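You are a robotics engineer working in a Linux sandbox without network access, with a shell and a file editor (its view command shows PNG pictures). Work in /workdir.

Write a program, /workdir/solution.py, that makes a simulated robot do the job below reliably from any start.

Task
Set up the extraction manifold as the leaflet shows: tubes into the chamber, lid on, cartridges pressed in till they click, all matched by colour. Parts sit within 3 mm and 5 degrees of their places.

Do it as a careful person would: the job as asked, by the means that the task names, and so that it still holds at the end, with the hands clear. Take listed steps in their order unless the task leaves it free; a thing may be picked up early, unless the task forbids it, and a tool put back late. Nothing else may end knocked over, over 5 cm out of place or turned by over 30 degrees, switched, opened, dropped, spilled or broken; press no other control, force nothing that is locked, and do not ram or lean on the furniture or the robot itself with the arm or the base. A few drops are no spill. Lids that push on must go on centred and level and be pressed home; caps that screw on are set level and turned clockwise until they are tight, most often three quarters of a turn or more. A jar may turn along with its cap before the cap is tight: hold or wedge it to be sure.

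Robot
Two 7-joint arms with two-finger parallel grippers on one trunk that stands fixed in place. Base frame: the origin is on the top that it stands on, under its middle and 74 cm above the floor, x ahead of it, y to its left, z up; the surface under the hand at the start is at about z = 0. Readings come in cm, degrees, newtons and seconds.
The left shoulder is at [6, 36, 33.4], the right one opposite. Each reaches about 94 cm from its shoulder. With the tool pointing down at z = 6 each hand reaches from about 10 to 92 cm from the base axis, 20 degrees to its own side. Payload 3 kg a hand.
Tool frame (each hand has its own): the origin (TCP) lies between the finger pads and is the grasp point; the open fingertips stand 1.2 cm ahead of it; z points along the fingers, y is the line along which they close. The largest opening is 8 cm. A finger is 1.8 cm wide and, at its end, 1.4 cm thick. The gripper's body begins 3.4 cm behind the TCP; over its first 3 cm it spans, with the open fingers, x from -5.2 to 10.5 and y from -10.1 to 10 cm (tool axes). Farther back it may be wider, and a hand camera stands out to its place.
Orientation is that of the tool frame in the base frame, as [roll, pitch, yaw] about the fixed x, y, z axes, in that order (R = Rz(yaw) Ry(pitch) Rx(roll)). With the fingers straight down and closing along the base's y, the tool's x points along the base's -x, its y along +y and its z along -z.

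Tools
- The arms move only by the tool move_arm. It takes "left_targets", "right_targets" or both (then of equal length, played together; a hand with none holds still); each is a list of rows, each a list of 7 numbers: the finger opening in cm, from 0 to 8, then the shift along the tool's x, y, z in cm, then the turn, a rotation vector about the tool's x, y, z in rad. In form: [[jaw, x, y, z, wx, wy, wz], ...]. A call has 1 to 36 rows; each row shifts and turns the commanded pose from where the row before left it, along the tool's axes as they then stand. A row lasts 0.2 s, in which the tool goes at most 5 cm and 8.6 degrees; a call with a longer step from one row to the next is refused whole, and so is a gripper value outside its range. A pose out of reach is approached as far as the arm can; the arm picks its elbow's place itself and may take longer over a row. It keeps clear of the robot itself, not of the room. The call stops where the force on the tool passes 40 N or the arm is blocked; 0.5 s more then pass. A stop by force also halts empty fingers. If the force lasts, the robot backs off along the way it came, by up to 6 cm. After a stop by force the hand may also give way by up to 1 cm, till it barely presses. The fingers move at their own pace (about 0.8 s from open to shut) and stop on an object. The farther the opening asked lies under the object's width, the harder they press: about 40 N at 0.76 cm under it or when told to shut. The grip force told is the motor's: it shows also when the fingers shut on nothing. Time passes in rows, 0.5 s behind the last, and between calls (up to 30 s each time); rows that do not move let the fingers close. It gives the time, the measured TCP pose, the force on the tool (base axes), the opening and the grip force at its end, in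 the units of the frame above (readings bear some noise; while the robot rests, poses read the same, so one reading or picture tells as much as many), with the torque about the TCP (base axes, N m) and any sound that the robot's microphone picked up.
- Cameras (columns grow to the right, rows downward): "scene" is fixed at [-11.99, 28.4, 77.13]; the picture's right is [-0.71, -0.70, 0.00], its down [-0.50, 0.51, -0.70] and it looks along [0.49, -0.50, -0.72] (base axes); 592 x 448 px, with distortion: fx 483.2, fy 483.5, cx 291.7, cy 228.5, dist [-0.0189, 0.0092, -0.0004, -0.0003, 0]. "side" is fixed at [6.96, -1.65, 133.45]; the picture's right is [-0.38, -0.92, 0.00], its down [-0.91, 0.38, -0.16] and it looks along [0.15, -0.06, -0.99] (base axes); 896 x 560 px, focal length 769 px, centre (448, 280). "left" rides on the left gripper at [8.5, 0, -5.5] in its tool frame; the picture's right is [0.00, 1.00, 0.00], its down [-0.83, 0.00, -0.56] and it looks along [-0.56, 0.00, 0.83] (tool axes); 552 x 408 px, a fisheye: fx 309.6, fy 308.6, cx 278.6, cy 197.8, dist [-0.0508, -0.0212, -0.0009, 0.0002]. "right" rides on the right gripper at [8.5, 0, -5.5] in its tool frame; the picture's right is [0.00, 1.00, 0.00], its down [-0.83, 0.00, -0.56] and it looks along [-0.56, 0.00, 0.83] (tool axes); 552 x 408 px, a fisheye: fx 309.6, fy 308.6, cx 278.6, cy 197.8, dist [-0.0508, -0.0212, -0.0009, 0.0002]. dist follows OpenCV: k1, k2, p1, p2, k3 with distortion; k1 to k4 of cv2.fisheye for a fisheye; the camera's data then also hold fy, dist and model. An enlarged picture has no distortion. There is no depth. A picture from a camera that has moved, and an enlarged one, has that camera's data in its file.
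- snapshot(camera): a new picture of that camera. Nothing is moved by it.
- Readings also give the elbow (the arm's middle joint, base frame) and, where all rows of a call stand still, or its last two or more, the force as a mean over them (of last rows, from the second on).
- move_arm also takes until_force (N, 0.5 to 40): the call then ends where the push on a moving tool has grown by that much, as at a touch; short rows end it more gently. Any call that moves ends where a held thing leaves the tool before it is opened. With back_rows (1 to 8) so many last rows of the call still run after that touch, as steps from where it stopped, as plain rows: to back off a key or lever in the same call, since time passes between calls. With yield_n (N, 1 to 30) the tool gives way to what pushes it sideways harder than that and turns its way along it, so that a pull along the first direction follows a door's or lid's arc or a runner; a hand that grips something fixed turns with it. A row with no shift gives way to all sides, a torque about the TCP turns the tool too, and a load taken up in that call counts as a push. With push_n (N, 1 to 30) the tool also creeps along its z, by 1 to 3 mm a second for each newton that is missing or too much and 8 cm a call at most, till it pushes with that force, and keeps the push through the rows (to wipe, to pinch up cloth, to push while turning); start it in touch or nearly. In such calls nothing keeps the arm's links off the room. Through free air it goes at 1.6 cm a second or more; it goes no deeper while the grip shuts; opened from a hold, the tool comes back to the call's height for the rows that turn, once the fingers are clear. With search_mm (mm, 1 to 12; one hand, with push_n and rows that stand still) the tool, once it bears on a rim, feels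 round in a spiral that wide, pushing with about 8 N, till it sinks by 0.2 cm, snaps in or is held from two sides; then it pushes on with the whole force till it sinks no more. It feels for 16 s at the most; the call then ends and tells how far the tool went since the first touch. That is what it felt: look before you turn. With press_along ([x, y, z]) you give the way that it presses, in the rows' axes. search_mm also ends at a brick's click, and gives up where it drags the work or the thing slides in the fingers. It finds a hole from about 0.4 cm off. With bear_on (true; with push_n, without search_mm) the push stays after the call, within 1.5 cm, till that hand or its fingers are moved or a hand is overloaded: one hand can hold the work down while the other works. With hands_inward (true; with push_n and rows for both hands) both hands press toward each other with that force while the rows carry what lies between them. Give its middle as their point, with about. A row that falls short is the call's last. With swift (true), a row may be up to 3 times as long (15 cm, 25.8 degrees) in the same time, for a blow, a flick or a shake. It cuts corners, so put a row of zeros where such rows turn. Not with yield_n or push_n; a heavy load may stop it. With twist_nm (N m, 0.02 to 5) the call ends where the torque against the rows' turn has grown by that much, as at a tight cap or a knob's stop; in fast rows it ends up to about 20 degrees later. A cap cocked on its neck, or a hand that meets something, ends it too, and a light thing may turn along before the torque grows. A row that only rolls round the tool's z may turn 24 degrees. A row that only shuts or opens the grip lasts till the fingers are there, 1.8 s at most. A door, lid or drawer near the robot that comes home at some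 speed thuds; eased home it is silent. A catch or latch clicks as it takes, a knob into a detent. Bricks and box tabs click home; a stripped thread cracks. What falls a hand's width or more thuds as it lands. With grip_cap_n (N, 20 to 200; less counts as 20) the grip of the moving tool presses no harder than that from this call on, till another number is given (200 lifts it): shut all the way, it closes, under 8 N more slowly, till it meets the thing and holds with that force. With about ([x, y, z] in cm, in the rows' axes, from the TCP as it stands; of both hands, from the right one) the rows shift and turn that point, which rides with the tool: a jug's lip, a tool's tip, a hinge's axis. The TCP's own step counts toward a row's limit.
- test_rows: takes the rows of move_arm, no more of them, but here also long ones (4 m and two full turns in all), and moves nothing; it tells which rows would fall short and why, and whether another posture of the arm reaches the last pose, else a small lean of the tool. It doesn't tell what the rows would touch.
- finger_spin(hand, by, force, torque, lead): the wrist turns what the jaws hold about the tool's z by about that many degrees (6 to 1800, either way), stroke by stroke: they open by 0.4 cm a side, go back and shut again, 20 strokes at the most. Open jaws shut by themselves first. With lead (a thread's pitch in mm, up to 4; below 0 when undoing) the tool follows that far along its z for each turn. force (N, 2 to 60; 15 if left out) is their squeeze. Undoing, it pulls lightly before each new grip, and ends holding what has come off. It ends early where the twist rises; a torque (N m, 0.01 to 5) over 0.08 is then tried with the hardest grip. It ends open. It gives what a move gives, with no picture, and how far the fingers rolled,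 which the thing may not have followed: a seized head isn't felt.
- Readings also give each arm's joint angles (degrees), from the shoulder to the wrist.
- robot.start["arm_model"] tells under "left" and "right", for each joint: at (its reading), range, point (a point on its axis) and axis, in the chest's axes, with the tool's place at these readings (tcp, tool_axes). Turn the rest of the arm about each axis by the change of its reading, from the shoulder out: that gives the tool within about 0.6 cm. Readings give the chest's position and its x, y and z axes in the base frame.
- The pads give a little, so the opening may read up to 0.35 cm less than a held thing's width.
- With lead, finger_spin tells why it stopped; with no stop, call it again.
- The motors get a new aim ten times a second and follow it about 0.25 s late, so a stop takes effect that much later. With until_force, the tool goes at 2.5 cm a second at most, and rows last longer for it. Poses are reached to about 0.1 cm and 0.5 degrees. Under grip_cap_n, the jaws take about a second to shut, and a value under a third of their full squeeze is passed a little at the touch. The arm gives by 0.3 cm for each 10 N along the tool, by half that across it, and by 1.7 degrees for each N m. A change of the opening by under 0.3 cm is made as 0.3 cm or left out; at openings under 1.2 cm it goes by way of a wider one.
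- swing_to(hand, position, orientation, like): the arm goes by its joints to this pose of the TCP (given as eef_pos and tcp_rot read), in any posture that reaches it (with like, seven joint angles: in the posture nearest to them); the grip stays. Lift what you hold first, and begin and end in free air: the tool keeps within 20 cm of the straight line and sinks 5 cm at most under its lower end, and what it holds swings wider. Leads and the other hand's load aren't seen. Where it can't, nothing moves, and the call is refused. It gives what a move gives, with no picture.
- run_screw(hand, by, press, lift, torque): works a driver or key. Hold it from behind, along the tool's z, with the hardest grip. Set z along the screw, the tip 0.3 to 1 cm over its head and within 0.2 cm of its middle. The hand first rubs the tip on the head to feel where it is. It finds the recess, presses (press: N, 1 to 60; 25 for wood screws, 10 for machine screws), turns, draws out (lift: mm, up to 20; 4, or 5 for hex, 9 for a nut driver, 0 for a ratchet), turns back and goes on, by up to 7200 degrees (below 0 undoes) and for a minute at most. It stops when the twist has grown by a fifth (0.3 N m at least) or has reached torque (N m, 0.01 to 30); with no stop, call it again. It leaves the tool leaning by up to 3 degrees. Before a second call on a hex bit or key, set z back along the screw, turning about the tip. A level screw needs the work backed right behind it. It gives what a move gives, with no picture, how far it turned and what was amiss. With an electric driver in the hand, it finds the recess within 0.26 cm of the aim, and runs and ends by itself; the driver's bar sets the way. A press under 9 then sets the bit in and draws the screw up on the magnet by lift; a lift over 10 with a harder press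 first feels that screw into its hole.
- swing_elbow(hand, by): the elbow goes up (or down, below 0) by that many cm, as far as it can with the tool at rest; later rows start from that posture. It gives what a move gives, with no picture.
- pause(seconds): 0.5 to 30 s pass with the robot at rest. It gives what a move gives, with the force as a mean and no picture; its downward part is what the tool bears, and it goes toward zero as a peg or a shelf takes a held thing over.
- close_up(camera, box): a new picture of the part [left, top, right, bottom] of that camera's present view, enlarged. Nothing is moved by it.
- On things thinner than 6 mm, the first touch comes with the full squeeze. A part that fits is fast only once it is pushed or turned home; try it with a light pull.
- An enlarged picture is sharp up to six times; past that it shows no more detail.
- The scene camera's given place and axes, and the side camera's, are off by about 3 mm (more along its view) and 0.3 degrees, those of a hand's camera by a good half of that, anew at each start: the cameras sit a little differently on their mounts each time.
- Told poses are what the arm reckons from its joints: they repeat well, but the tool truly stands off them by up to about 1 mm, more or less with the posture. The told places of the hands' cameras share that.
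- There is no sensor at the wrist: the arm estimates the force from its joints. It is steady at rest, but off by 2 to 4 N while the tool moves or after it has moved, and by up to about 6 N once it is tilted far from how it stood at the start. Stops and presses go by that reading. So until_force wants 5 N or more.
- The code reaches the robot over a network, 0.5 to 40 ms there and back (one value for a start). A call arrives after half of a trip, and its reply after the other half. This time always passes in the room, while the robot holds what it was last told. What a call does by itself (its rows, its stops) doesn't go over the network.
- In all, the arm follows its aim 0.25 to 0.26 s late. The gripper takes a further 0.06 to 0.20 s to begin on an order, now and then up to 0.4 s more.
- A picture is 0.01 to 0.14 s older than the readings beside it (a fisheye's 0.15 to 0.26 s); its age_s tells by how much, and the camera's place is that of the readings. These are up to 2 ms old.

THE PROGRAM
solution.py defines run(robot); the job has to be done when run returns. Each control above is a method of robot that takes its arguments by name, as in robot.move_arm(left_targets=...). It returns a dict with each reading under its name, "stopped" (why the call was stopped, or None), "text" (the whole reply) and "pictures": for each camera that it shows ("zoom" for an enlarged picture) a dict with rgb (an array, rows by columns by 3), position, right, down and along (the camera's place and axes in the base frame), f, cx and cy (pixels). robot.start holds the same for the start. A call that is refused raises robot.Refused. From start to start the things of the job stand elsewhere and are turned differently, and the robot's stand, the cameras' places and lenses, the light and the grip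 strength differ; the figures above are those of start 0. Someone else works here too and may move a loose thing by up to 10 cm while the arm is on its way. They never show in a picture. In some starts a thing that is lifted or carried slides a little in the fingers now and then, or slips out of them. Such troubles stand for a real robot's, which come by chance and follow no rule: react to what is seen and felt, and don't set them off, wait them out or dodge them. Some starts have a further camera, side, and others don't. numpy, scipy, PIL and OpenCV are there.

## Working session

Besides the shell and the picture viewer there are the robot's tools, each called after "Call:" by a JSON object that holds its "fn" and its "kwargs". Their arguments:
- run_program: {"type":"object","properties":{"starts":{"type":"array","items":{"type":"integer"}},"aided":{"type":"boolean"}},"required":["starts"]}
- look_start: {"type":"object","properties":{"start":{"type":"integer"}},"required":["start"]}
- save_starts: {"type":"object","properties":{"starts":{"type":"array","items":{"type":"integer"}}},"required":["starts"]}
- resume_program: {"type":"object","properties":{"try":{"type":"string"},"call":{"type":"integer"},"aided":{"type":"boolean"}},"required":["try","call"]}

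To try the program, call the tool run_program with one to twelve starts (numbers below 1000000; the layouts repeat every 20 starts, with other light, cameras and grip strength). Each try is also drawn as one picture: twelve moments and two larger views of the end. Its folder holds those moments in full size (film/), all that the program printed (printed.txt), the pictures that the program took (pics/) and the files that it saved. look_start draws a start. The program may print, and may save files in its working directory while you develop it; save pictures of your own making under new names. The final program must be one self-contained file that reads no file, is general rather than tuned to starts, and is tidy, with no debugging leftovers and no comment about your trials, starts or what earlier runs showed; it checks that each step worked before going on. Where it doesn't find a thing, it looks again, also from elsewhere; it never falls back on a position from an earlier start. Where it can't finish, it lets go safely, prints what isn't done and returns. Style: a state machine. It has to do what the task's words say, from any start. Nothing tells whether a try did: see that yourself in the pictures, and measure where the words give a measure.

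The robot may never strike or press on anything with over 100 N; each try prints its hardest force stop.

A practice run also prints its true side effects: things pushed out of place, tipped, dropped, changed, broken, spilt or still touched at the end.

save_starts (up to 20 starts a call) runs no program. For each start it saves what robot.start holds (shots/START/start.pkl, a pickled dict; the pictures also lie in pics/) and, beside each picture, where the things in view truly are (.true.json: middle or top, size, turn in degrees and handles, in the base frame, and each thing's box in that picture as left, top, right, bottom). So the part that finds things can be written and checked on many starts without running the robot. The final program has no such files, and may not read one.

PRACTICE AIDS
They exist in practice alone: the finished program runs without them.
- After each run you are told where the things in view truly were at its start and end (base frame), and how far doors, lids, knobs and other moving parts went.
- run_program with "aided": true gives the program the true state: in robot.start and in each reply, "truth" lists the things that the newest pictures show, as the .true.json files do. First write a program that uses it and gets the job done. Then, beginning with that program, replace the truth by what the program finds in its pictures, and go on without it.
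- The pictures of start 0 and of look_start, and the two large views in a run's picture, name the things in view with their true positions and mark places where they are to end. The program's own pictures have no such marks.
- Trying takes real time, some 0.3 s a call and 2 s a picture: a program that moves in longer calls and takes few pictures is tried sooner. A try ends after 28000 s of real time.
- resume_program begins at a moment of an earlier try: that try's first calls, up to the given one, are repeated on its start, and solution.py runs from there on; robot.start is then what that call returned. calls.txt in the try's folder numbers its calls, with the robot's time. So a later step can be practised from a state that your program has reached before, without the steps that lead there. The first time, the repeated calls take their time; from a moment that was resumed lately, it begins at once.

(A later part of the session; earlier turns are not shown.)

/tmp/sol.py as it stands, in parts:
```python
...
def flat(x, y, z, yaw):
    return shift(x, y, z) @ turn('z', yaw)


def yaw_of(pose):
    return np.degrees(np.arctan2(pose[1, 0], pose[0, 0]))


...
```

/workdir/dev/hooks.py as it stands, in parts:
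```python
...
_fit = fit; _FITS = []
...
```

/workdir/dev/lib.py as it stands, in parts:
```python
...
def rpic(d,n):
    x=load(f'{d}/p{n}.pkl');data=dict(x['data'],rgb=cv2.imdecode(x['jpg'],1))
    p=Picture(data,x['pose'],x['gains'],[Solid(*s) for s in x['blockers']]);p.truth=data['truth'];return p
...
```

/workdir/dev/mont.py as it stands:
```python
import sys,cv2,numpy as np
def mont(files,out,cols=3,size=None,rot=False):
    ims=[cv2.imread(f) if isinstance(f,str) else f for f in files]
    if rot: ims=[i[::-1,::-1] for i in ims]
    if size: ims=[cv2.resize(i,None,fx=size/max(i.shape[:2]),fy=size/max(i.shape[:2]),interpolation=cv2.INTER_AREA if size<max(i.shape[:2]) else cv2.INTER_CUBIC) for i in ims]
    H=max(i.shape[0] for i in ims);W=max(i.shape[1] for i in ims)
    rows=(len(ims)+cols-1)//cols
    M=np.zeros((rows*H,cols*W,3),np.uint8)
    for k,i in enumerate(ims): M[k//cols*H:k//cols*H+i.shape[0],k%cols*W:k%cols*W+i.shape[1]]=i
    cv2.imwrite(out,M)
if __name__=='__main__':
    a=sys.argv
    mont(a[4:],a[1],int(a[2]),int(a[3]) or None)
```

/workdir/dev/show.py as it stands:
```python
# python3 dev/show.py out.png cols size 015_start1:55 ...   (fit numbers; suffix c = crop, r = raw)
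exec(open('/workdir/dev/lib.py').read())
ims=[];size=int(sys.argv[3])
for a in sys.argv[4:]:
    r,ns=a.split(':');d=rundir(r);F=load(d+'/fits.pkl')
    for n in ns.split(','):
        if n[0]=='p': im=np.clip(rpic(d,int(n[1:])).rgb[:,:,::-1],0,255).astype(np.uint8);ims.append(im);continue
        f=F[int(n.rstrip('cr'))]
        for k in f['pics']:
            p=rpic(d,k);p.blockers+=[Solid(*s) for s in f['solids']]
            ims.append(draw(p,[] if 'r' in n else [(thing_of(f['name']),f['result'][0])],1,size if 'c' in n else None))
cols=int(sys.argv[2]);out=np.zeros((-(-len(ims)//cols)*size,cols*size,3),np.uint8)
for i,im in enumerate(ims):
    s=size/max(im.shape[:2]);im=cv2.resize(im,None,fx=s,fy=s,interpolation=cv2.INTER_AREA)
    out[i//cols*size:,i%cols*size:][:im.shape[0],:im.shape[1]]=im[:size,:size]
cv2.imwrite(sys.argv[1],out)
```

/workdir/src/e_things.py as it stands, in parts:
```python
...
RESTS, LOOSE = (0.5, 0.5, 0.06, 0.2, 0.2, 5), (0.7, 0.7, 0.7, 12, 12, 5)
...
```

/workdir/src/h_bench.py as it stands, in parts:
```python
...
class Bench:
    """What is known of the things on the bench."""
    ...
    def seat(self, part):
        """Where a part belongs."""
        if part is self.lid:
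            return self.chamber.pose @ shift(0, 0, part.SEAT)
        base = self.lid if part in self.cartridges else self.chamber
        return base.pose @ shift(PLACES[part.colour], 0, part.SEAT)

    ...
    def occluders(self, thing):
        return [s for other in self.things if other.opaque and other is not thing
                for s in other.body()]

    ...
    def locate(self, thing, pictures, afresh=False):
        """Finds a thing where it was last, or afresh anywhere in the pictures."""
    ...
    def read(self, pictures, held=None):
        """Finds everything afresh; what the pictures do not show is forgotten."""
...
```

```bash
cd /workdir && python3 dev/sum.py 021 | grep -v -E "^ (y|g|b|r)t#[0-9]+: i \([lr] t-?[0-9]+ d0.4 o3.2\) f a n h-?0.0[0-9] c $" | cut -c1-330; cat /tmp/survey.txt | grep -c .; grep -E "BAD|NONE" /tmp/survey.txt
```

```text
## 021_start11
PREPARE SURVEY 
 rt#69: i [short L85 0.3/0] SWING (r t0 d0.4 o3.2) f a n h-0.09 c 
 l#178: i [short L235 2.3/3] (l t0 d-4.0 o6.6) f a [short L255 30.7/61] n h-0.06 c 
 bc#217: i (l t-10 d1.4 o3.2) f a [short L306 14.7/12] n SEARCH [STOP L323] 
   L331 !! TROUBLE insert the blue cartridge is not seen in the fingers
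    RECOVER SURVEY a 
   L361 !! TROUBLE align the blue cartridge is not seen in the fingers
    RECOVER SURVEY [short L366 0.3/0] a 
   L395 !! TROUBLE align the blue cartridge is not seen in the fingers
    RECOVER [short L400 0.3/1] SURVEY a 
   L424 !! TROUBLE align the blue cartridge is not seen in the fingers
    RECOVER SWING SURVEY a 
   L455 !! TROUBLE align the blue cartridge is not seen in the fingers
    RECOVER SURVEY a 
   L483 !! TROUBLE align the blue cartridge is not seen in the fingers
    RECOVER SURVEY a 
   L510 !! TROUBLE align the blue cartridge is not seen in the fingers
    RECOVER [short L513 0.4/0] SURVEY a 
   L540 !! TROUBLE align the blue cartridge is not seen in the fingers
    GIVE_UP RECOVER SET_DOWN FINISH
 low: SUR.pads=0.9/107@0 INS.tube=0.63/74@24 FET.tube=0.62/110@26 ALI.tube=0.69/37@40 ALI.cham=0.62/76@39 CHE.cham=0.64/281@31 CHE.tube=0.55/81@32 INS.lid=0.95/250@44 FET.lid=0.95/371@46 ALI.lid=0.86/107@50 CHE.lid=0.93/240@51 INS.cart=0.77/136@52 FET.cart=0.8/213@54 ALI.cart=0.68/52@63 | 383 real 974
## 021_start18
PREPARE SURVEY SWING 
 yt#34: i [short L44 0.4/0] (r t0 d0.4 o3.2) f a n h-0.01 c 
 l#174: i SWING (l t0 d-4.0 o6.6) f a n h-0.05 c 
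 yc#212: i (l t0 d1.4 o3.2) f a n snap SEARCH [STOP L310] c 
 bc#252: i (l t90 d1.8 o2.8 R) f SET_DOWN 
 bc#274: i (l t90 d4.8 o2.8) f HAND_OVER a n snap c 
 gc#331: i (r t-105 d6.0 o2.8) f HAND_OVER a n snap c 
 rc#385: i (l t75 d5.7 o2.3) f [short L523 0.5/0] HAND_OVER a n snap SEARCH [STOP L570] c FINISH
 low: SUR.pads=0.98/118@0 INS.tube=0.75/90@31 FET.tube=0.72/129@33 ALI.tube=0.75/38@38 ALI.cham=0.55/67@39 CHE.cham=0.56/206@40 CHE.tube=0.61/89@19 INS.lid=0.94/248@42 FET.lid=0.94/373@44 ALI.lid=0.87/72@113 CHE.lid=0.85/195@60 INS.cart=0.0/0@68 FET.cart=0.44/42@84 ALI.cart=0.73/59@52 CHE.cart=0.8/146@119 INS.tray=0.0/0@76 HAN.c
## 021_start19
PREPARE SURVEY [short L15 0.3/0] SWING 
 yt#34: i [short L43 0.4/0] (r t0 d0.4 o3.2) f a n h0.02 c 
 gt#71: i [short L96 1.4/0] (r t0 d0.4 o3.2) f a [short L114 32.6/5] n h-0.08 c 
 l#179: i (l t-10 d-4.1 o6.6) f a n h-0.05 c 
 gc#213: i (l t0 d1.4 o3.2) f a n snap c 
 yc#247: i (l t-10 d1.4 o3.2) f a n snap c 
 rc#281: i (l t75 d5.8 o2.8) f HAND_OVER a [short L411 0.4/0] SWING n snap SEARCH [STOP L426] c 
 bc#331: i 
   L447 !! TROUBLE inspect the blue cartridge cannot be reached
    RECOVER SURVEY 
 bc#364: i 
   L490 !! TROUBLE inspect the blue cartridge cannot be reached
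    RECOVER SURVEY 
 bc#398: i (r t135 d3.6 o8.0 R) f SET_DOWN 
 bc#421: i (l t90 d4.8 o2.8) f HAND_OVER SET_DOWN 
 bc#446: i (l t90 d4.8 o2.8) f [STOP L616] 
   L617 !! TROUBLE fetch the blue cartridge slipped out of the fingers
    RECOVER SWING SURVEY 
 bc#492: i [short L656 0.4/0] (r t-105 d3.9 o2.8) f HAND_OVER a n snap SEARCH [STOP L715] c FINISH
 low: SUR.pads=0.97/116@0 INS.tube=0.7/83@13 FET.tube=0.7/125@15 ALI.tube=0.71/37@31 ALI.cham=0.57/124@19 CHE.cham=0.63/237@42 CHE.tube=0.59/86@34 INS.lid=0.91/245@44 FET.lid=0.92/369@46 ALI.lid=0.86/58@141 CHE.lid=0.86/175@67 INS.cart=0.0/0@74 FET.cart=0.47/45@116 ALI.cart=0.65/50@63 CHE.cart=0.77/141@59 INS.tray=0.51/11@114 HA
## 021_start2
PREPARE SURVEY 
 yt#33: i [short L39 0.4/0] [short L42 0.5/0] (r t-10 d0.4 o3.2) f a n h-0.02 c 
 l#176: i SWING (l t0 d-4.0 o6.6) f a n h-0.02 c 
 gc#214: i (l t0 d1.4 o3.2) f a n snap c 
 yc#251: i (l t0 d1.4 o3.2) f a n snap c 
 bc#285: i (l t90 d4.8 o2.8) f HAND_OVER a n snap c 
 rc#340: i (l t90 d5.9 o2.8) f HAND_OVER a n snap c FINISH
 low: SUR.pads=0.96/115@0 INS.tube=0.59/70@11 FET.tube=0.62/111@13 ALI.tube=0.71/37@29 ALI.cham=0.55/67@28 CHE.cham=0.63/234@31 CHE.tube=0.62/90@32 INS.lid=0.94/248@42 FET.lid=0.95/374@44 ALI.lid=0.87/107@45 CHE.lid=0.88/204@58 INS.cart=0.0/0@74 FET.cart=0.41/112@79 ALI.cart=0.68/55@105 CHE.cart=0.75/144@59 INS.tray=0.65/19@73 H
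## 021_start3
PREPARE SURVEY [short L15 0.3/0] SWING 
 yt#34: i [short L41 0.4/0] [short L43 0.3/0] (r t0 d0.4 o3.2) f a n h-0.08 c 
 gt#68: i (r t0 d0.4 o3.2) f a [short L110 30.6/5] n h-0.01 c 
 l#176: i (l t0 d-4.0 o6.6) f a n h-0.10 c 
 gc#210: i (l t10 d1.4 o3.2) f a n snap SEARCH [STOP L321] c 
 yc#247: i (l t0 d1.4 o3.2) f a n SEARCH snap c 
 rc#282: i [short L382 0.3/0] (l t90 d5.9 o2.8) f HAND_OVER a n snap SEARCH [STOP L440] c 
   L451 !! TROUBLE check the red cartridge does not sit in its place
    RECOVER SURVEY 
 rc#361: i (l t0 d1.4 o3.2) f n SEARCH a 
   L521 !! TROUBLE align the lid is not where it was
    RECOVER SURVEY 
   L586 !! TROUBLE survey the chamber is not found
    RECOVER SURVEY 
   L650 !! TROUBLE survey the chamber is not found
    RECOVER SURVEY [short L676 0.3/0] 
   L714 !! TROUBLE survey the chamber is not found
    RECOVER SURVEY 
   L777 !! TROUBLE survey the chamber is not found
    RECOVER SURVEY 
   L840 !! TROUBLE survey the chamber is not found
    RECOVER SURVEY 
   L907 !! TROUBLE survey the chamber is not found
    GIVE_UP RECOVER SET_DOWN 
   L917 !! TROUBLE set_down the left hand touched something on its way
    
   L918 !! TROUBLE give_up the left hand touched something on its way
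    FINISH
 low: SUR.pads=0.96/115@0 INS.tube=0.75/90@2 FET.tube=0.72/125@4 ALI.tube=0.69/37@34 ALI.cham=0.53/64@37 CHE.cham=0.59/219@40 CHE.tube=0.58/84@28 INS.lid=0.92/243@42 FET.lid=0.93/368@44 ALI.lid=0.13/11@97 CHE.lid=0.89/194@58 INS.cart=0.0/0@73 FET.cart=0.47/44@77 ALI.cart=0.69/55@63 CHE.cart=0.78/149@59 INS.tray=0.52/18@72 HAN.ca
## 021_start4
PREPARE SURVEY 
 yt#33: i SWING (r t10 d0.4 o3.2) f a n h-0.07 c 
 gt#69: i (r t10 d0.4 o3.2) f a n h-0.11 c 
 l#169: i (l t0 d-4.0 o6.6) f a n h-0.03 c 
 bc#208: i (l t0 d1.4 o3.2) f a n snap SEARCH [STOP L299] c 
 gc#243: i (l t0 d1.4 o3.2) f a n snap SEARCH [STOP L345] c 
 yc#277: i (l t-18 d3.6 o8.0 R) f SET_DOWN 
 yc#301: i SWING (r t90 d4.8 o2.8) f HAND_OVER a n SEARCH [STOP L459] snap c 
 rc#355: i (l t-18 d3.6 o8.0 R) f SET_DOWN 
 rc#377: i (r t90 d4.8 o2.8) f HAND_OVER a n snap c FINISH
 low: SUR.pads=0.89/107@1 INS.tube=0.72/87@20 FET.tube=0.71/128@22 ALI.tube=0.79/41@16 ALI.cham=0.52/115@8 CHE.cham=0.66/243@36 CHE.tube=0.59/86@28 INS.lid=0.95/250@38 FET.lid=0.96/378@40 ALI.lid=0.86/108@44 CHE.lid=0.88/177@62 INS.cart=0.0/0@83 FET.cart=0.46/44@86 ALI.cart=0.7/57@60 CHE.cart=0.73/139@63 INS.tray=0.0/0@81 HAN.ca
## 021_start6
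PREPARE SURVEY 
 yt#33: i SWING [short L42 0.5/0] (r t-10 d0.4 o3.2) f a n h-0.01 c 
 l#171: i (l t0 d-4.0 o6.6) f [STOP L242] 
   L243 !! TROUBLE fetch the lid slipped out of the fingers
    RECOVER SURVEY [short L257 0.5/0]
 low: SUR.pads=0.96/115@0 INS.tube=0.7/82@11 FET.tube=0.68/123@13 ALI.tube=0.76/37@5 ALI.cham=0.64/96@35 CHE.cham=0.6/221@29 CHE.tube=0.54/79@19 INS.lid=0.93/245@40 FET.lid=0.93/370@42 | 191 real 424
## 021_start7
PREPARE SURVEY SWING 
 yt#34: i [short L41 0.3/1] SWING (r t0 d0.4 o3.2) f a n h-0.12 c 
 l#175: i (l t0 d-4.0 o6.6) f a n h-0.05 c 
 bc#212: i (l t0 d1.4 o3.2) f a n snap c 
 gc#246: i (l t0 d1.4 o3.2) f a n snap SEARCH [STOP L367] c 
 rc#280: i (l t0 d1.4 o3.2) f a n snap c 
 yc#317: i (r t-105 d6.1 o2.8) f HAND_OVER a n snap c FINISH [short L499 0.4/0] SWING
 low: SUR.pads=0.97/116@1 INS.tube=0.68/81@11 FET.tube=0.66/119@13 ALI.tube=0.7/36@18 ALI.cham=0.61/73@28 CHE.cham=0.65/240@40 CHE.tube=0.57/83@21 INS.lid=0.95/250@42 FET.lid=0.95/377@45 ALI.lid=0.85/102@46 CHE.lid=0.89/203@57 INS.cart=0.57/84@81 FET.cart=0.51/103@89 ALI.cart=0.67/55@55 CHE.cart=0.75/135@67 INS.tray=0.8/62@83 HA
20
1 0.75 0.81 0.61 0.71 BAD-tube holder-0.5 0.66 0.56 0.68 0.57 0.64 0.66 0.68 0.65 11.0
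```

```bash
cd /workdir && sed -n 425,521p runs/021_start3/log.txt | grep -v -E "POSTURE|^     (leaf|tray|tube|.* tube)" | cut -c1-235
```

```text
  fit83 red cartridge p[316] share 0.77 hits 63 moved 0.00/0.0 [32.37 8.53 28.44|z -0.007 -0.017 1.00|yaw 58.4] ERR [-0.    0.09 -0.01] tilt 1.1/0
  inhand x -0.00 z +0.01 turned 1.0
  fit84 lid p[316] share 0.99 hits 70 moved 0.07/0.1 [27.05 5.80 8.99|z 0.000 0.000 1.00|yaw -151.4] ERR [ 0.05  0.   -0.01] tilt 0.0/0
   #318 t531 r  n18 {'until_force': 9} [32.32  8.79 19.05] F [0.8, 0.8, -0.8] w 1.56   
  fit85 red cartridge p[320] share 0.79 hits 64 moved 0.00/0.0 [32.32 8.76 20.43|z -0.007 -0.007 1.00|yaw 58.4] ERR [ 0.04  0.09 -0.02] tilt 0.6/1
  inhand x -0.01 z +0.01 turned 1.2
  fit86 lid p[320] share 0.95 hits 75 moved 0.03/0.0 [27.06 5.78 8.99|z -0.000 -0.000 1.00|yaw -151.4] ERR [ 0.06 -0.02 -0.01] tilt 0.0/0
   #321 t533 r  n2 {'until_force': 9} [32.31  8.66 18.96] F [1.3, 0.4, -1.5] w 1.56   
  fit87 red cartridge p[323] share 0.77 hits 63 moved 0.00/0.0 [32.32 8.69 20.35|z 0.006 0.011 1.00|yaw 58.8] ERR [ 0.    0.05 -0.  ] tilt 0.7/2
  inhand x -0.04 z +0.03 turned 0.8
  fit88 lid p[323] share 0.95 hits 74 moved 0.03/0.0 [27.05 5.77 8.98|z -0.000 -0.000 1.00|yaw -151.4] ERR [ 0.05 -0.03 -0.02] tilt 0.0/0
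== INSERT red cartridge #323 real 687
  height 1.32
   #324 t537 r  n24 {'until_force': 6} [32.35  8.68 18.42] F [0.7, -0.5, 0.3] w 1.56  stopped in row 11 (right hand): the force on the tool changed by as much as was asked; the commanded pose now  
  height 0.76
   #325 t546 r  n3 {'push_n': 20, 'search_mm': 3.5, 'press_along': [-0.029666244085110757, -0.0017445601772797237, 0.9995583377030429]} [32.03  8.36 17.3 ] F [3.9, 1.0, 2.0] w 1.56  stopped in row 3 (right hand): it sank and bears agai
   #326 t547 r  n1  [32.02  8.36 17.28] F [2.6, 1.0, 1.0] w 2.75   
   #327 t549 r  n7 {'until_force': 9} [32.04  8.35 20.81] F [1.0, 1.3, -1.7] w 2.75   
== CHECK red cartridge #327 real 711
   #328 t550 r  n2  [31.99  8.33 22.33] F [0.4, 0.5, -0.4] w 2.75   
   #329 t553 r  n11  [27.92  6.27 24.24] F [0.8, 1.5, -2.0] w 7.97 q[32,-6,30,139,4,46,-60]  
   #332 t555 r  n3  [36.77 10.98 24.29] F [-1.1, 0.4, -0.7] w 7.97   
  fit89 lid p[331, 334] share 0.89 hits 124 moved 0.08/0.2 [27.01 5.80 8.95|z 0.001 -0.000 1.00|yaw -151.6] ERR [ 0.01 -0.   -0.05] tilt 0.0/0
  fit90 red cartridge p[331, 334] share 0.87 hits 165 moved 0.57/5.0 [31.88 8.25 19.03|z -0.052 -0.068 1.00|yaw -151.7] ERR [-0.02  0.1  -0.01] tilt 4.9/5
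!! TROUBLE check the red cartridge does not sit in its place
== RECOVER red cartridge #334 real 716
   #335 t558 r  n4  [36.72 10.97 27.81] F [0.3, -1.2, -1.1] w 7.97   
   #336 t564 r  n27  [ 40.81 -52.39  63.88] F [-0.8, -0.8, -3.0] w 7.97 q[-13,-30,-7,105,-4,95,4]  
== SURVEY red cartridge #336 real 721
   #337 t567 r  n15  [ 24.06 -46.07  37.95] F [0.4, 0.1, 1.0] w 7.97 q[5,-76,-22,161,-21,94,-67]  
   #340 t571 r  n10  [ 23.95 -25.94  37.92] F [0.0, 0.0, -0.2] w 7.97 q[21,-71,6,162,5,88,-42]  
   #343 t574 r  n7  [23.98 -6.   37.99] F [0.4, -0.9, 0.1] w 7.97   
   #346 t577 r  n7  [23.99 14.04 37.97] F [1.1, -0.7, -0.6] w 7.97   
   #349 t583 r  n24  [ 40.9  -52.19  64.21] F [1.0, 0.0, -0.3] w 7.97 q[-20,-30,-3,105,-2,95,2]  
   #350 t587 l  n15  [23.99 45.98 37.97] F [1.6, -1.4, 0.4] w 8.01 q[13,-79,-26,160,-25,97,-60]  
   #353 t590 l  n10  [23.84 25.91 37.98] F [0.3, 1.3, -0.7] w 8.01 q[28,-70,1,162,0,88,-36]  
   #356 t593 l  n6  [23.92  6.01 37.98] F [-0.9, 0.4, -0.7] w 8.01   
   #359 t596 l  n6  [ 23.93 -14.08  37.97] F [-0.1, 1.2, 0.5] w 8.01   
  read [339, 342, 345, 348, 352, 355, 358, 361] 10s
     chamber [27.03 5.81 0.00|z 0.000 0.000 1.00|yaw -151.3]
     lid [27.03 5.81 9.08|z -0.000 -0.000 1.00|yaw -151.3]
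     blue cartridge [33.01 -8.35 1.11|z 1.000 -0.003 0.01|yaw -0.1]
     green cartridge [25.28 4.85 19.13|z -0.000 -0.000 1.00|yaw -151.3]
     yellow cartridge [28.79 6.77 19.14|z -0.000 -0.000 1.00|yaw -151.3]
     red cartridge [31.84 8.26 19.14|z -0.070 -0.053 1.00|yaw -151.4]
== CHOOSE red cartridge #361 real 755
  pick red cartridge left tilt 0 depth 1.4 open 3.2 regrip False [31.94 8.34 17.75|z 0.070 0.053 -1.00|yaw -1.4]
== INSPECT red cartridge #361 real 756
   #362 t612 l  n21  [31.49  3.1  24.33] F [0.4, -1.7, 1.1] w 8.01 q[39,-16,15,150,-1,45,-127]  
   #365 t614 l  n3  [31.67 13.15 24.89] F [-0.5, -2.6, 0.5] w 8.01   
  fit91 red cartridge p[364, 367] share 0.81 hits 145 moved 0.15/0.8 [31.84 8.23 18.99|z -0.057 -0.058 1.00|yaw -151.3] ERR [-0.05  0.04 -0.04] tilt 4.7/5
  pick red cartridge left tilt 0 depth 1.4 open 3.2 regrip False [31.92 8.31 17.60|z 0.057 0.058 -1.00|yaw -1.4]
== FETCH red cartridge #367 real 769
   #368 t616 l  n2  [31.85  8.21 22.45] F [-0.7, -1.1, -1.0] w 3.25   
   #370 t617 l  n3 {'until_force': 9} [31.76  8.15 21.09] F [-0.7, -2.7, 0.9] w 3.25   
  fit92 red cartridge p[372] share 0.79 hits 71 moved 0.08/0.4 [31.91 8.24 19.04|z -0.051 -0.056 1.00|yaw -151.3] ERR [-0.01  0.05 -0.  ] tilt 4.3/5
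  fit93 red cartridge p[364, 367, 372] share 0.80 hits 214 moved 0.08/0.4 [31.84 8.23 18.99|z -0.057 -0.058 1.00|yaw -151.3] ERR [-0.05  0.04 -0.05] tilt 4.6/5
   #373 t621 l  n8 {'until_force': 9} [31.88  8.37 17.56] F [0.5, -0.9, 1.8] w 3.25   
   #374 t622 l  n1 {'grip_cap_n': 20} [31.94  8.28 17.59] F [0.0, -0.3, 1.2] w 1.53   
   #375 t623 l  n1 {'grip_cap_n': 200} [31.94  8.28 17.59] F [0.3, -0.3, 1.2] w 1.53   
== INSERT red cartridge #375 real 776
  height -0.15
   #376 t624 l  n3 {'until_force': 6} [31.94  8.28 17.58] F [-0.5, 0.1, 3.9] w 1.53   
  height -0.16
   #377 t641 l  n3 {'push_n': 20, 'search_mm': 3.5, 'press_along': [-0.052335956242943855, 0.05922509625214353, 0.996871774932996]} [32.14  8.12 17.38] F [1.7, 0.1, 5.6] w 1.45   
  height -0.36
  height -0.36
   #378 t645 l  n17 {'until_force': 27} [32.16  8.03 17.35] F [2.2, -0.7, 0.8] w 1.45  stopped in row 16 (left hand): the force on the tool changed by as much as was asked; the commanded pose now l 
  height -0.39
  height -0.39
   #379 t648 l  n16 {'until_force': 34} [32.15  8.05 17.34] F [-2.1, 2.8, 28.7] w 1.45   
   #380 t650 l  n3  [32.13  8.11 17.35] F [3.4, -4.6, 2.2] w 1.45   
  fit94 red cartridge p[382] share 0.76 hits 57 moved 0.00/0.0 [32.01 8.03 18.93|z -0.026 -0.048 1.00|yaw 177.8] ERR [-0.2   0.01 -0.11] tilt 3.1/4
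  inhand x +0.02 z -0.19 turned 2.5
  fit95 lid p[382] share 0.94 hits 45 moved 0.24/1.3 [27.13 5.59 9.01|z 0.000 -0.000 1.00|yaw -152.6] ERR [ 0.03 -0.01  0.01] tilt 0.0/0
   #383 t652 l  n2  [32.03  8.22 18.24] F [0.8, -1.5, -2.3] w 1.45   
== ALIGN red cartridge #383 real 842
   #384 t654 l  n6  [32.06  8.2  26.86] F [-0.3, -0.9, -3.2] w 1.45   
   #385 t654 l  n1  [32.56  8.32 26.75] F [-0.3, -1.5, -2.3] w 1.45   
  fit96 red cartridge p[387] share 0.77 hits 58 moved 0.00/0.0 [32.51 8.33 28.34|z -0.000 0.002 1.00|yaw 177.3] ERR [-0.19  0.03 -0.11] tilt 0.1/1
  inhand x +0.02 z -0.19 turned 2.4
  fit97 lid p[387] share 0.13 hits 11 moved 0.13/0.1 [27.22 5.50 9.00|z 0.000 0.000 1.00|yaw -152.5] ERR [-0.48  0.   -8.5 ] tilt 0.0/8
!! TROUBLE align the lid is not where it was
```

```bash
cd /workdir && sed -n '246,260p;298,331p' runs/021_start11/log.txt | cut -c1-260; echo; sed -n 236,243p runs/021_start6/log.txt | cut -c1-200; sed -n 610,617p runs/021_start19/log.txt | cut -c1-200
```

```text
   #190 t296 l  n8 {'until_force': 9} [ 24.92 -37.9    4.77] F [1.8, -0.4, 0.7] w 6.59   
   #191 t298 l  n1 {'grip_cap_n': 20} [ 24.92 -37.89   4.77] F [3.5, 0.5, -1.3] w 5.38   
   #192 t299 l  n1 {'grip_cap_n': 200} [ 24.92 -37.89   4.77] F [3.7, 1.7, -1.1] w 5.38   
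   #193 t300 l  n6  [ 24.9  -37.93   7.79] F [1.4, 1.9, -3.9] w 5.38   
   #194 t302 l  n6  [ 24.91 -37.87  15.57] F [0.8, 0.4, -3.1] w 5.38   
== CHOOSE lid #194 real 416
== ALIGN lid #194 real 416
   #195 t303 l  n17  [ 24.89 -37.87  15.6 ] F [1.1, 0.2, -3.0] w 5.38 q[41,71,65,64,-61,78,-91]  
   #196 t304 l swing_elbow n0 {'hand': 'left', 'by': 24.974575074421267} [ 24.88 -37.88  15.6 ] F [1.2, 0.3, -2.9] w 5.38 q[41,71,65,64,-61,78,-91]  
  POSTURE want [  59.   -4.    9.  139.    1.   45. -183.] got [ 41.  71.  65.  64. -61.  78. -91.] [24.11 -8.18 23.48|z -0.005 0.002 -1.00|yaw -69.8] off 30.7/61
   #197 t306 l  n8  [24.1  -8.24 23.5 ] F [2.4, 0.3, -3.4] w 5.38 q[-21,60,98,134,-62,75,-139]  
  fit47 lid p[199] share 0.88 hits 111 moved 0.00/0.0 [24.09 -8.20 19.51|z 0.004 -0.020 1.00|yaw -159.7] ERR [ 0.    0.07 -0.09] tilt 1.2/0
  inhand x -0.01 z -0.00 turned 0.9
  fit48 chamber p[199] share 0.93 hits 154 moved 0.05/0.1 [24.03 -8.12 -0.03|z 0.001 -0.001 1.00|yaw -159.7] ERR [-0.11  0.06 -0.03] tilt 0.1/0
   #201 t312 l  n19 {'until_force': 9} [23.96 -8.1  14.51] F [1.0, 0.4, -3.0] w 5.38   
   #230 t353 l  n1 {'grip_cap_n': 20} [ 32.64 -32.43   6.88] F [1.4, -0.2, -0.5] w 1.45   
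   #231 t354 l  n1 {'grip_cap_n': 200} [ 32.65 -32.43   6.88] F [1.1, -0.3, -0.6] w 1.45   
   #232 t355 l  n6  [ 32.74 -32.41   9.88] F [0.2, 0.1, -1.3] w 1.45   
   #233 t358 l  n8  [ 32.68 -32.46  20.41] F [0.7, -0.1, -1.6] w 1.45 q[32,46,47,87,-39,53,-166]  
== CHOOSE blue cartridge #233 real 475
== ALIGN blue cartridge #233 real 475
   #234 t360 l  n12  [ 21.94 -24.68  20.44] F [1.5, -1.4, -1.3] w 1.45 q[28,31,53,111,-38,51,-160]  
   #235 t361 l swing_elbow n0 {'hand': 'left', 'by': 7.754154844156631} [ 21.87 -24.6   20.37] F [0.6, 0.4, -1.8] w 1.45 q[64,20,13,113,-12,43,-176]  
  POSTURE want [  72.   -5.    3.  146.   -1.   29. -174.] got [  64.   20.   13.  113.  -12.   43. -176.] [18.47 -10.31 21.63|z 0.052 -0.152 -0.99|yaw -69.7] off 14.7/12
   #236 t362 l  n4  [ 18.46 -10.32  21.59] F [0.9, -1.0, -1.7] w 1.45   
  fit55 blue cartridge p[238] share 0.79 hits 60 moved 0.00/0.0 [18.48 -10.37 23.05|z 0.002 -0.007 1.00|yaw 110.1] ERR [-0.03 -0.04  0.  ] tilt 0.4/0
  inhand x -0.00 z -0.05 turned 0.2
  fit56 lid p[238] share 0.97 hits 129 moved 0.03/0.1 [24.04 -8.15 8.98|z 0.001 0.000 1.00|yaw -159.8] ERR [-0.05  0.05 -0.02] tilt 0.1/0
   #240 t366 l  n7 {'until_force': 9} [ 18.44 -10.2   18.97] F [1.5, -0.1, 0.0] w 1.45   
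  fit57 blue cartridge p[242] share 0.82 hits 62 moved 0.00/0.0 [18.45 -10.18 20.43|z 0.012 -0.012 1.00|yaw 110.6] ERR [ 0.    0.06 -0.02] tilt 1.0/0
  inhand x -0.03 z -0.04 turned 0.7
  fit58 lid p[242] share 0.96 hits 120 moved 0.03/0.1 [24.04 -8.14 8.97|z 0.001 -0.000 1.00|yaw -159.7] ERR [-0.05  0.06 -0.03] tilt 0.1/0
   #243 t368 l  n2 {'until_force': 9} [ 18.4  -10.28  18.87] F [1.1, -0.1, -0.9] w 1.45   
  fit59 blue cartridge p[245] share 0.80 hits 61 moved 0.00/0.0 [18.39 -10.26 20.34|z -0.002 -0.004 1.00|yaw 110.2] ERR [ 0.    0.05 -0.01] tilt 0.2/1
  inhand x -0.00 z -0.05 turned 0.7
  fit60 lid p[245] share 0.96 hits 118 moved 0.03/0.1 [24.05 -8.15 8.97|z 0.001 -0.000 1.00|yaw -159.7] ERR [-0.05  0.05 -0.03] tilt 0.1/0
== INSERT blue cartridge #245 real 498
  height 1.31
   #246 t372 l  n23 {'until_force': 6} [ 18.41 -10.31  18.39] F [0.7, 1.2, 0.2] w 1.45  stopped in row 11 (left hand): the force on the tool changed by as much as was asked; the commanded pose now l 
  height 0.82
   #247 t381 l  n3 {'push_n': 20, 'search_mm': 3.5, 'press_along': [-0.18395135061272017, 0.00514661393677109, 0.9829218753149925]} [ 17.83 -10.36  17.46] F [1.0, -0.7, -0.6] w 1.45  stopped in row 3 (left hand): it sank and bears again, or is held from two si
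  height -0.11
  height -0.11
   #248 t385 l  n20 {'until_force': 27} [ 17.81 -10.44  17.45] F [0.2, 0.8, -0.5] w 1.45  stopped in row 17 (left hand): the force on the tool changed by as much as was asked; the commanded pose now l 
  height -0.12
  height -0.12
   #249 t390 l  n20 {'until_force': 34} [ 17.97 -10.71  17.38] F [2.2, 3.8, 27.1] w 1.45   
   #250 t391 l  n3  [ 17.89 -10.38  17.33] F [1.9, -0.1, -2.2] w 1.45   
!! TROUBLE insert the blue cartridge is not seen in the fingers

   #182 t306 l  n10 {'until_force': 9} [ 23.94 -25.61   8.29] F [-0.2, -2.9, 1.5] w 6.59   
  fit41 lid p[184] share 0.95 hits 125 moved 0.05/0.1 [24.05 -25.56 0.76|z 0.001 0.001 1.00|yaw -88.0] ERR [-0.05  0.04 -0.04] tilt 0.1/0
  fit42 lid p[176, 179, 184] share 0.93 hits 370 moved 0.06/0.1 [24.03 -25.57 0.75|z 0.001 0.001 1.00|yaw -88.0] ERR [-0.07  0.03 -0.05] tilt 0.1/0
   #185 t310 l  n9 {'until_force': 9} [ 24.05 -25.6    4.67] F [1.2, -2.0, 2.4] w 6.59   
   #186 t311 l  n1 {'grip_cap_n': 20} [ 24.05 -25.61   4.67] F [1.3, -2.3, 2.4] w 5.38   
   #187 t312 l  n1 {'grip_cap_n': 200} [ 24.05 -25.61   4.67] F [1.2, -1.9, 2.5] w 5.38   
   #188 t314 l  n5  [ 24.08 -25.62   7.63] F [0.6, -2.1, 1.7] w 0.0  stopped in row 5 (left hand): the held thing left the tool; the commanded pose is now the measured one 
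!! TROUBLE fetch the lid slipped out of the fingers
  fit127 blue cartridge p[450, 453, 458] share 0.82 hits 195 moved 0.00/0.0 [40.92 -20.05 0.96|z 0.999 0.002 0.05|yaw -1.5] ERR [-0.02 -0.05 -0.14] tilt 86.9/88
  fit128 blue cartridge p[450, 453, 458] share 0.52 hits 126 moved 0.05/0.5 [36.09 -20.05 0.67|z -0.998 -0.003 -0.06|yaw -1.3] ERR [ 2.44 -0.05  0.  ] tilt 93.7/88
   #459 t830 l  n7 {'until_force': 9} [ 36.08 -20.06   1.57] F [-0.8, -2.6, 0.9] w 2.81   
   #460 t831 l  n1 {'grip_cap_n': 20} [ 36.07 -20.07   1.55] F [-0.6, -2.4, 1.2] w 1.45   
   #461 t832 l  n1 {'grip_cap_n': 200} [ 36.07 -20.07   1.55] F [-1.1, -2.2, 1.3] w 1.43   
   #462 t834 l  n6  [ 36.15 -20.06   4.48] F [0.5, -1.2, 1.7] w 1.43   
   #463 t836 l  n13  [ 36.05 -20.06  15.74] F [1.6, -1.1, 0.3] w 0.0 q[50,27,13,109,-13,44,71] stopped in row 8 (left hand): the held thing left the tool; the commanded pose is now the measured one 
!! TROUBLE fetch the blue cartridge slipped out of the fingers
```

```bash
cd /workdir && export OMP_NUM_THREADS=1 && ls runs/021_start11/*.pkl | tr '\n' ' ' | sed 's#runs/021_start11/##g' | cut -c1-900; python3 dev/show.py /tmp/a.png 2 600 021_start11:p245,p252 && sed -n 244,275p runs/021_start6/log.txt | cut -c1-160 | tail -8; cat > /tmp/tg.py <<'EOF'
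exec(open('/workdir/dev/lib.py').read())
d='/workdir/runs/021_start6';N=sorted(int(f.split('/p')[-1][:-4]) for f in glob.glob(d+'/p*.pkl'))[-8:];print(N);P=[rpic(d,n) for n in N]
b=Bench();_fit=fit
def fit(thing,*a,**k):
    r=_fit(thing,*a,**k)
    print(r[0][:3,3].round(1),'%.0f'%yaw_of(r[0]),'%.2f %.0f'%(r[1],r[2]))
    return r
b.chamber.pose=flat(31.2,-2.4,0,124)
for t in b.tubes: t.pose=b.seat(t);b.done.add(t)
print(b.locate(b.chamber,P))
for p in P: print(_fit(b.chamber,b.chamber.pose,[p],RESTS,b.occluders(b.chamber))[1:])
EOF
python3 /tmp/tg.py
```

```text
fits.pkl p104.pkl p107.pkl p110.pkl p113.pkl p118.pkl p12.pkl p126.pkl p130.pkl p137.pkl p140.pkl p144.pkl p147.pkl p15.pkl p152.pkl p160.pkl p164.pkl p167.pkl p175.pkl p178.pkl p18.pkl p181.pkl p184.pkl p189.pkl p199.pkl p203.pkl p206.pkl p214.pkl p217.pkl p22.pkl p220.pkl p223.pkl p228.pkl p23.pkl p238.pkl p24.pkl p242.pkl p245.pkl p252.pkl p258.pkl p261.pkl p264.pkl p267.pkl p27.pkl p270.pkl p274.pkl p277.pkl p280.pkl p283.pkl p286.pkl p290.pkl p293.pkl p299.pkl p30.pkl p302.pkl p305.pkl p308.pkl p311.pkl p317.pkl p320.pkl p323.pkl p326.pkl p329.pkl p33.pkl p333.pkl p336.pkl p339.pkl p342.pkl p345.pkl p349.pkl p352.pkl p355.pkl p358.pkl p36.pkl p361.pkl p365.pkl p368.pkl p371.pkl p374.pkl p377.pkl p39.pkl p44.pkl p52.pkl p56.pkl p59.pkl p66.pkl p69.pkl p7.pkl p74.pkl p77.pkl p8.pkl p82.pkl p9.pkl p90.pkl p94.pkl p97.pkl 
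   #204 t344 r  n28  [ 40.77 -52.18  64.38] F [-1.0, 1.2, -0.1] w 8.0 q[-9,-31,-9,104,-6,96,6]  
  POSTURE want [-25. -30.   0. 105.   0.  95.   0.] got [ -9. -31.  -9. 104.  -6.  96.   6.] [40.96 -52.30 63.95|z 0.157 -0.073 -0.98|yaw 155.0] off 0.5/0
   #205 t347 l  n15  [24.06 46.06 37.92] F [-0.2, -2.2, 1.8] w 8.0 q[4,-76,-21,161,-21,93,-68]  
   #208 t351 l  n10  [23.94 26.01 38.01] F [0.7, -1.0, 2.3] w 8.0 q[20,-71,7,162,6,88,-43]  
   #211 t354 l  n7  [24.02  5.98 38.07] F [0.9, -0.1, 0.3] w 8.0   
  POSTURE want [ 55. -38.   3. 147.   2.  71.  -8.] got [ 24. -43.  29. 146.  20.  75. -25.] [24.00 6.00 38.00|z 0.000 -0.000 -1.00|yaw 115.0] off 0.1/0
   #214 t357 l  n8  [ 23.95 -14.03  37.95] F [1.6, -2.8, 1.0] w 8.0 q[19,-7,50,117,6,68,1]  
  POSTURE want [ 67.  -5.   3. 117.   0.  68.   5.] got [ 19.  -7.  50. 117.   6.  68.   1.] [24.00 -14.00 38.00|z 0.000 -0.000 -1.00|yaw 115.0] off 0.1/0
[194, 197, 200, 203, 207, 210, 213, 216]
[31.2 -2.4 -0.1] 124 0.33 453
False
(np.float64(0.5064447725789615), np.float64(74.44738156910734))
(np.float64(0.3899772232536049), np.float64(86.18496633904668))
(np.float64(0.3838398719636872), np.float64(84.44477183201118))
(np.float64(0.3480338536552666), np.float64(46.98457024346099))
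(np.float64(0.1993977611243847), np.float64(15.553025367702007))
(np.float64(0.3302861265144478), np.float64(62.42407791123063))
(np.float64(0.34573146910865865), np.float64(71.912145574601))
(np.float64(0.34159379452742317), np.float64(59.77891404229905))
```

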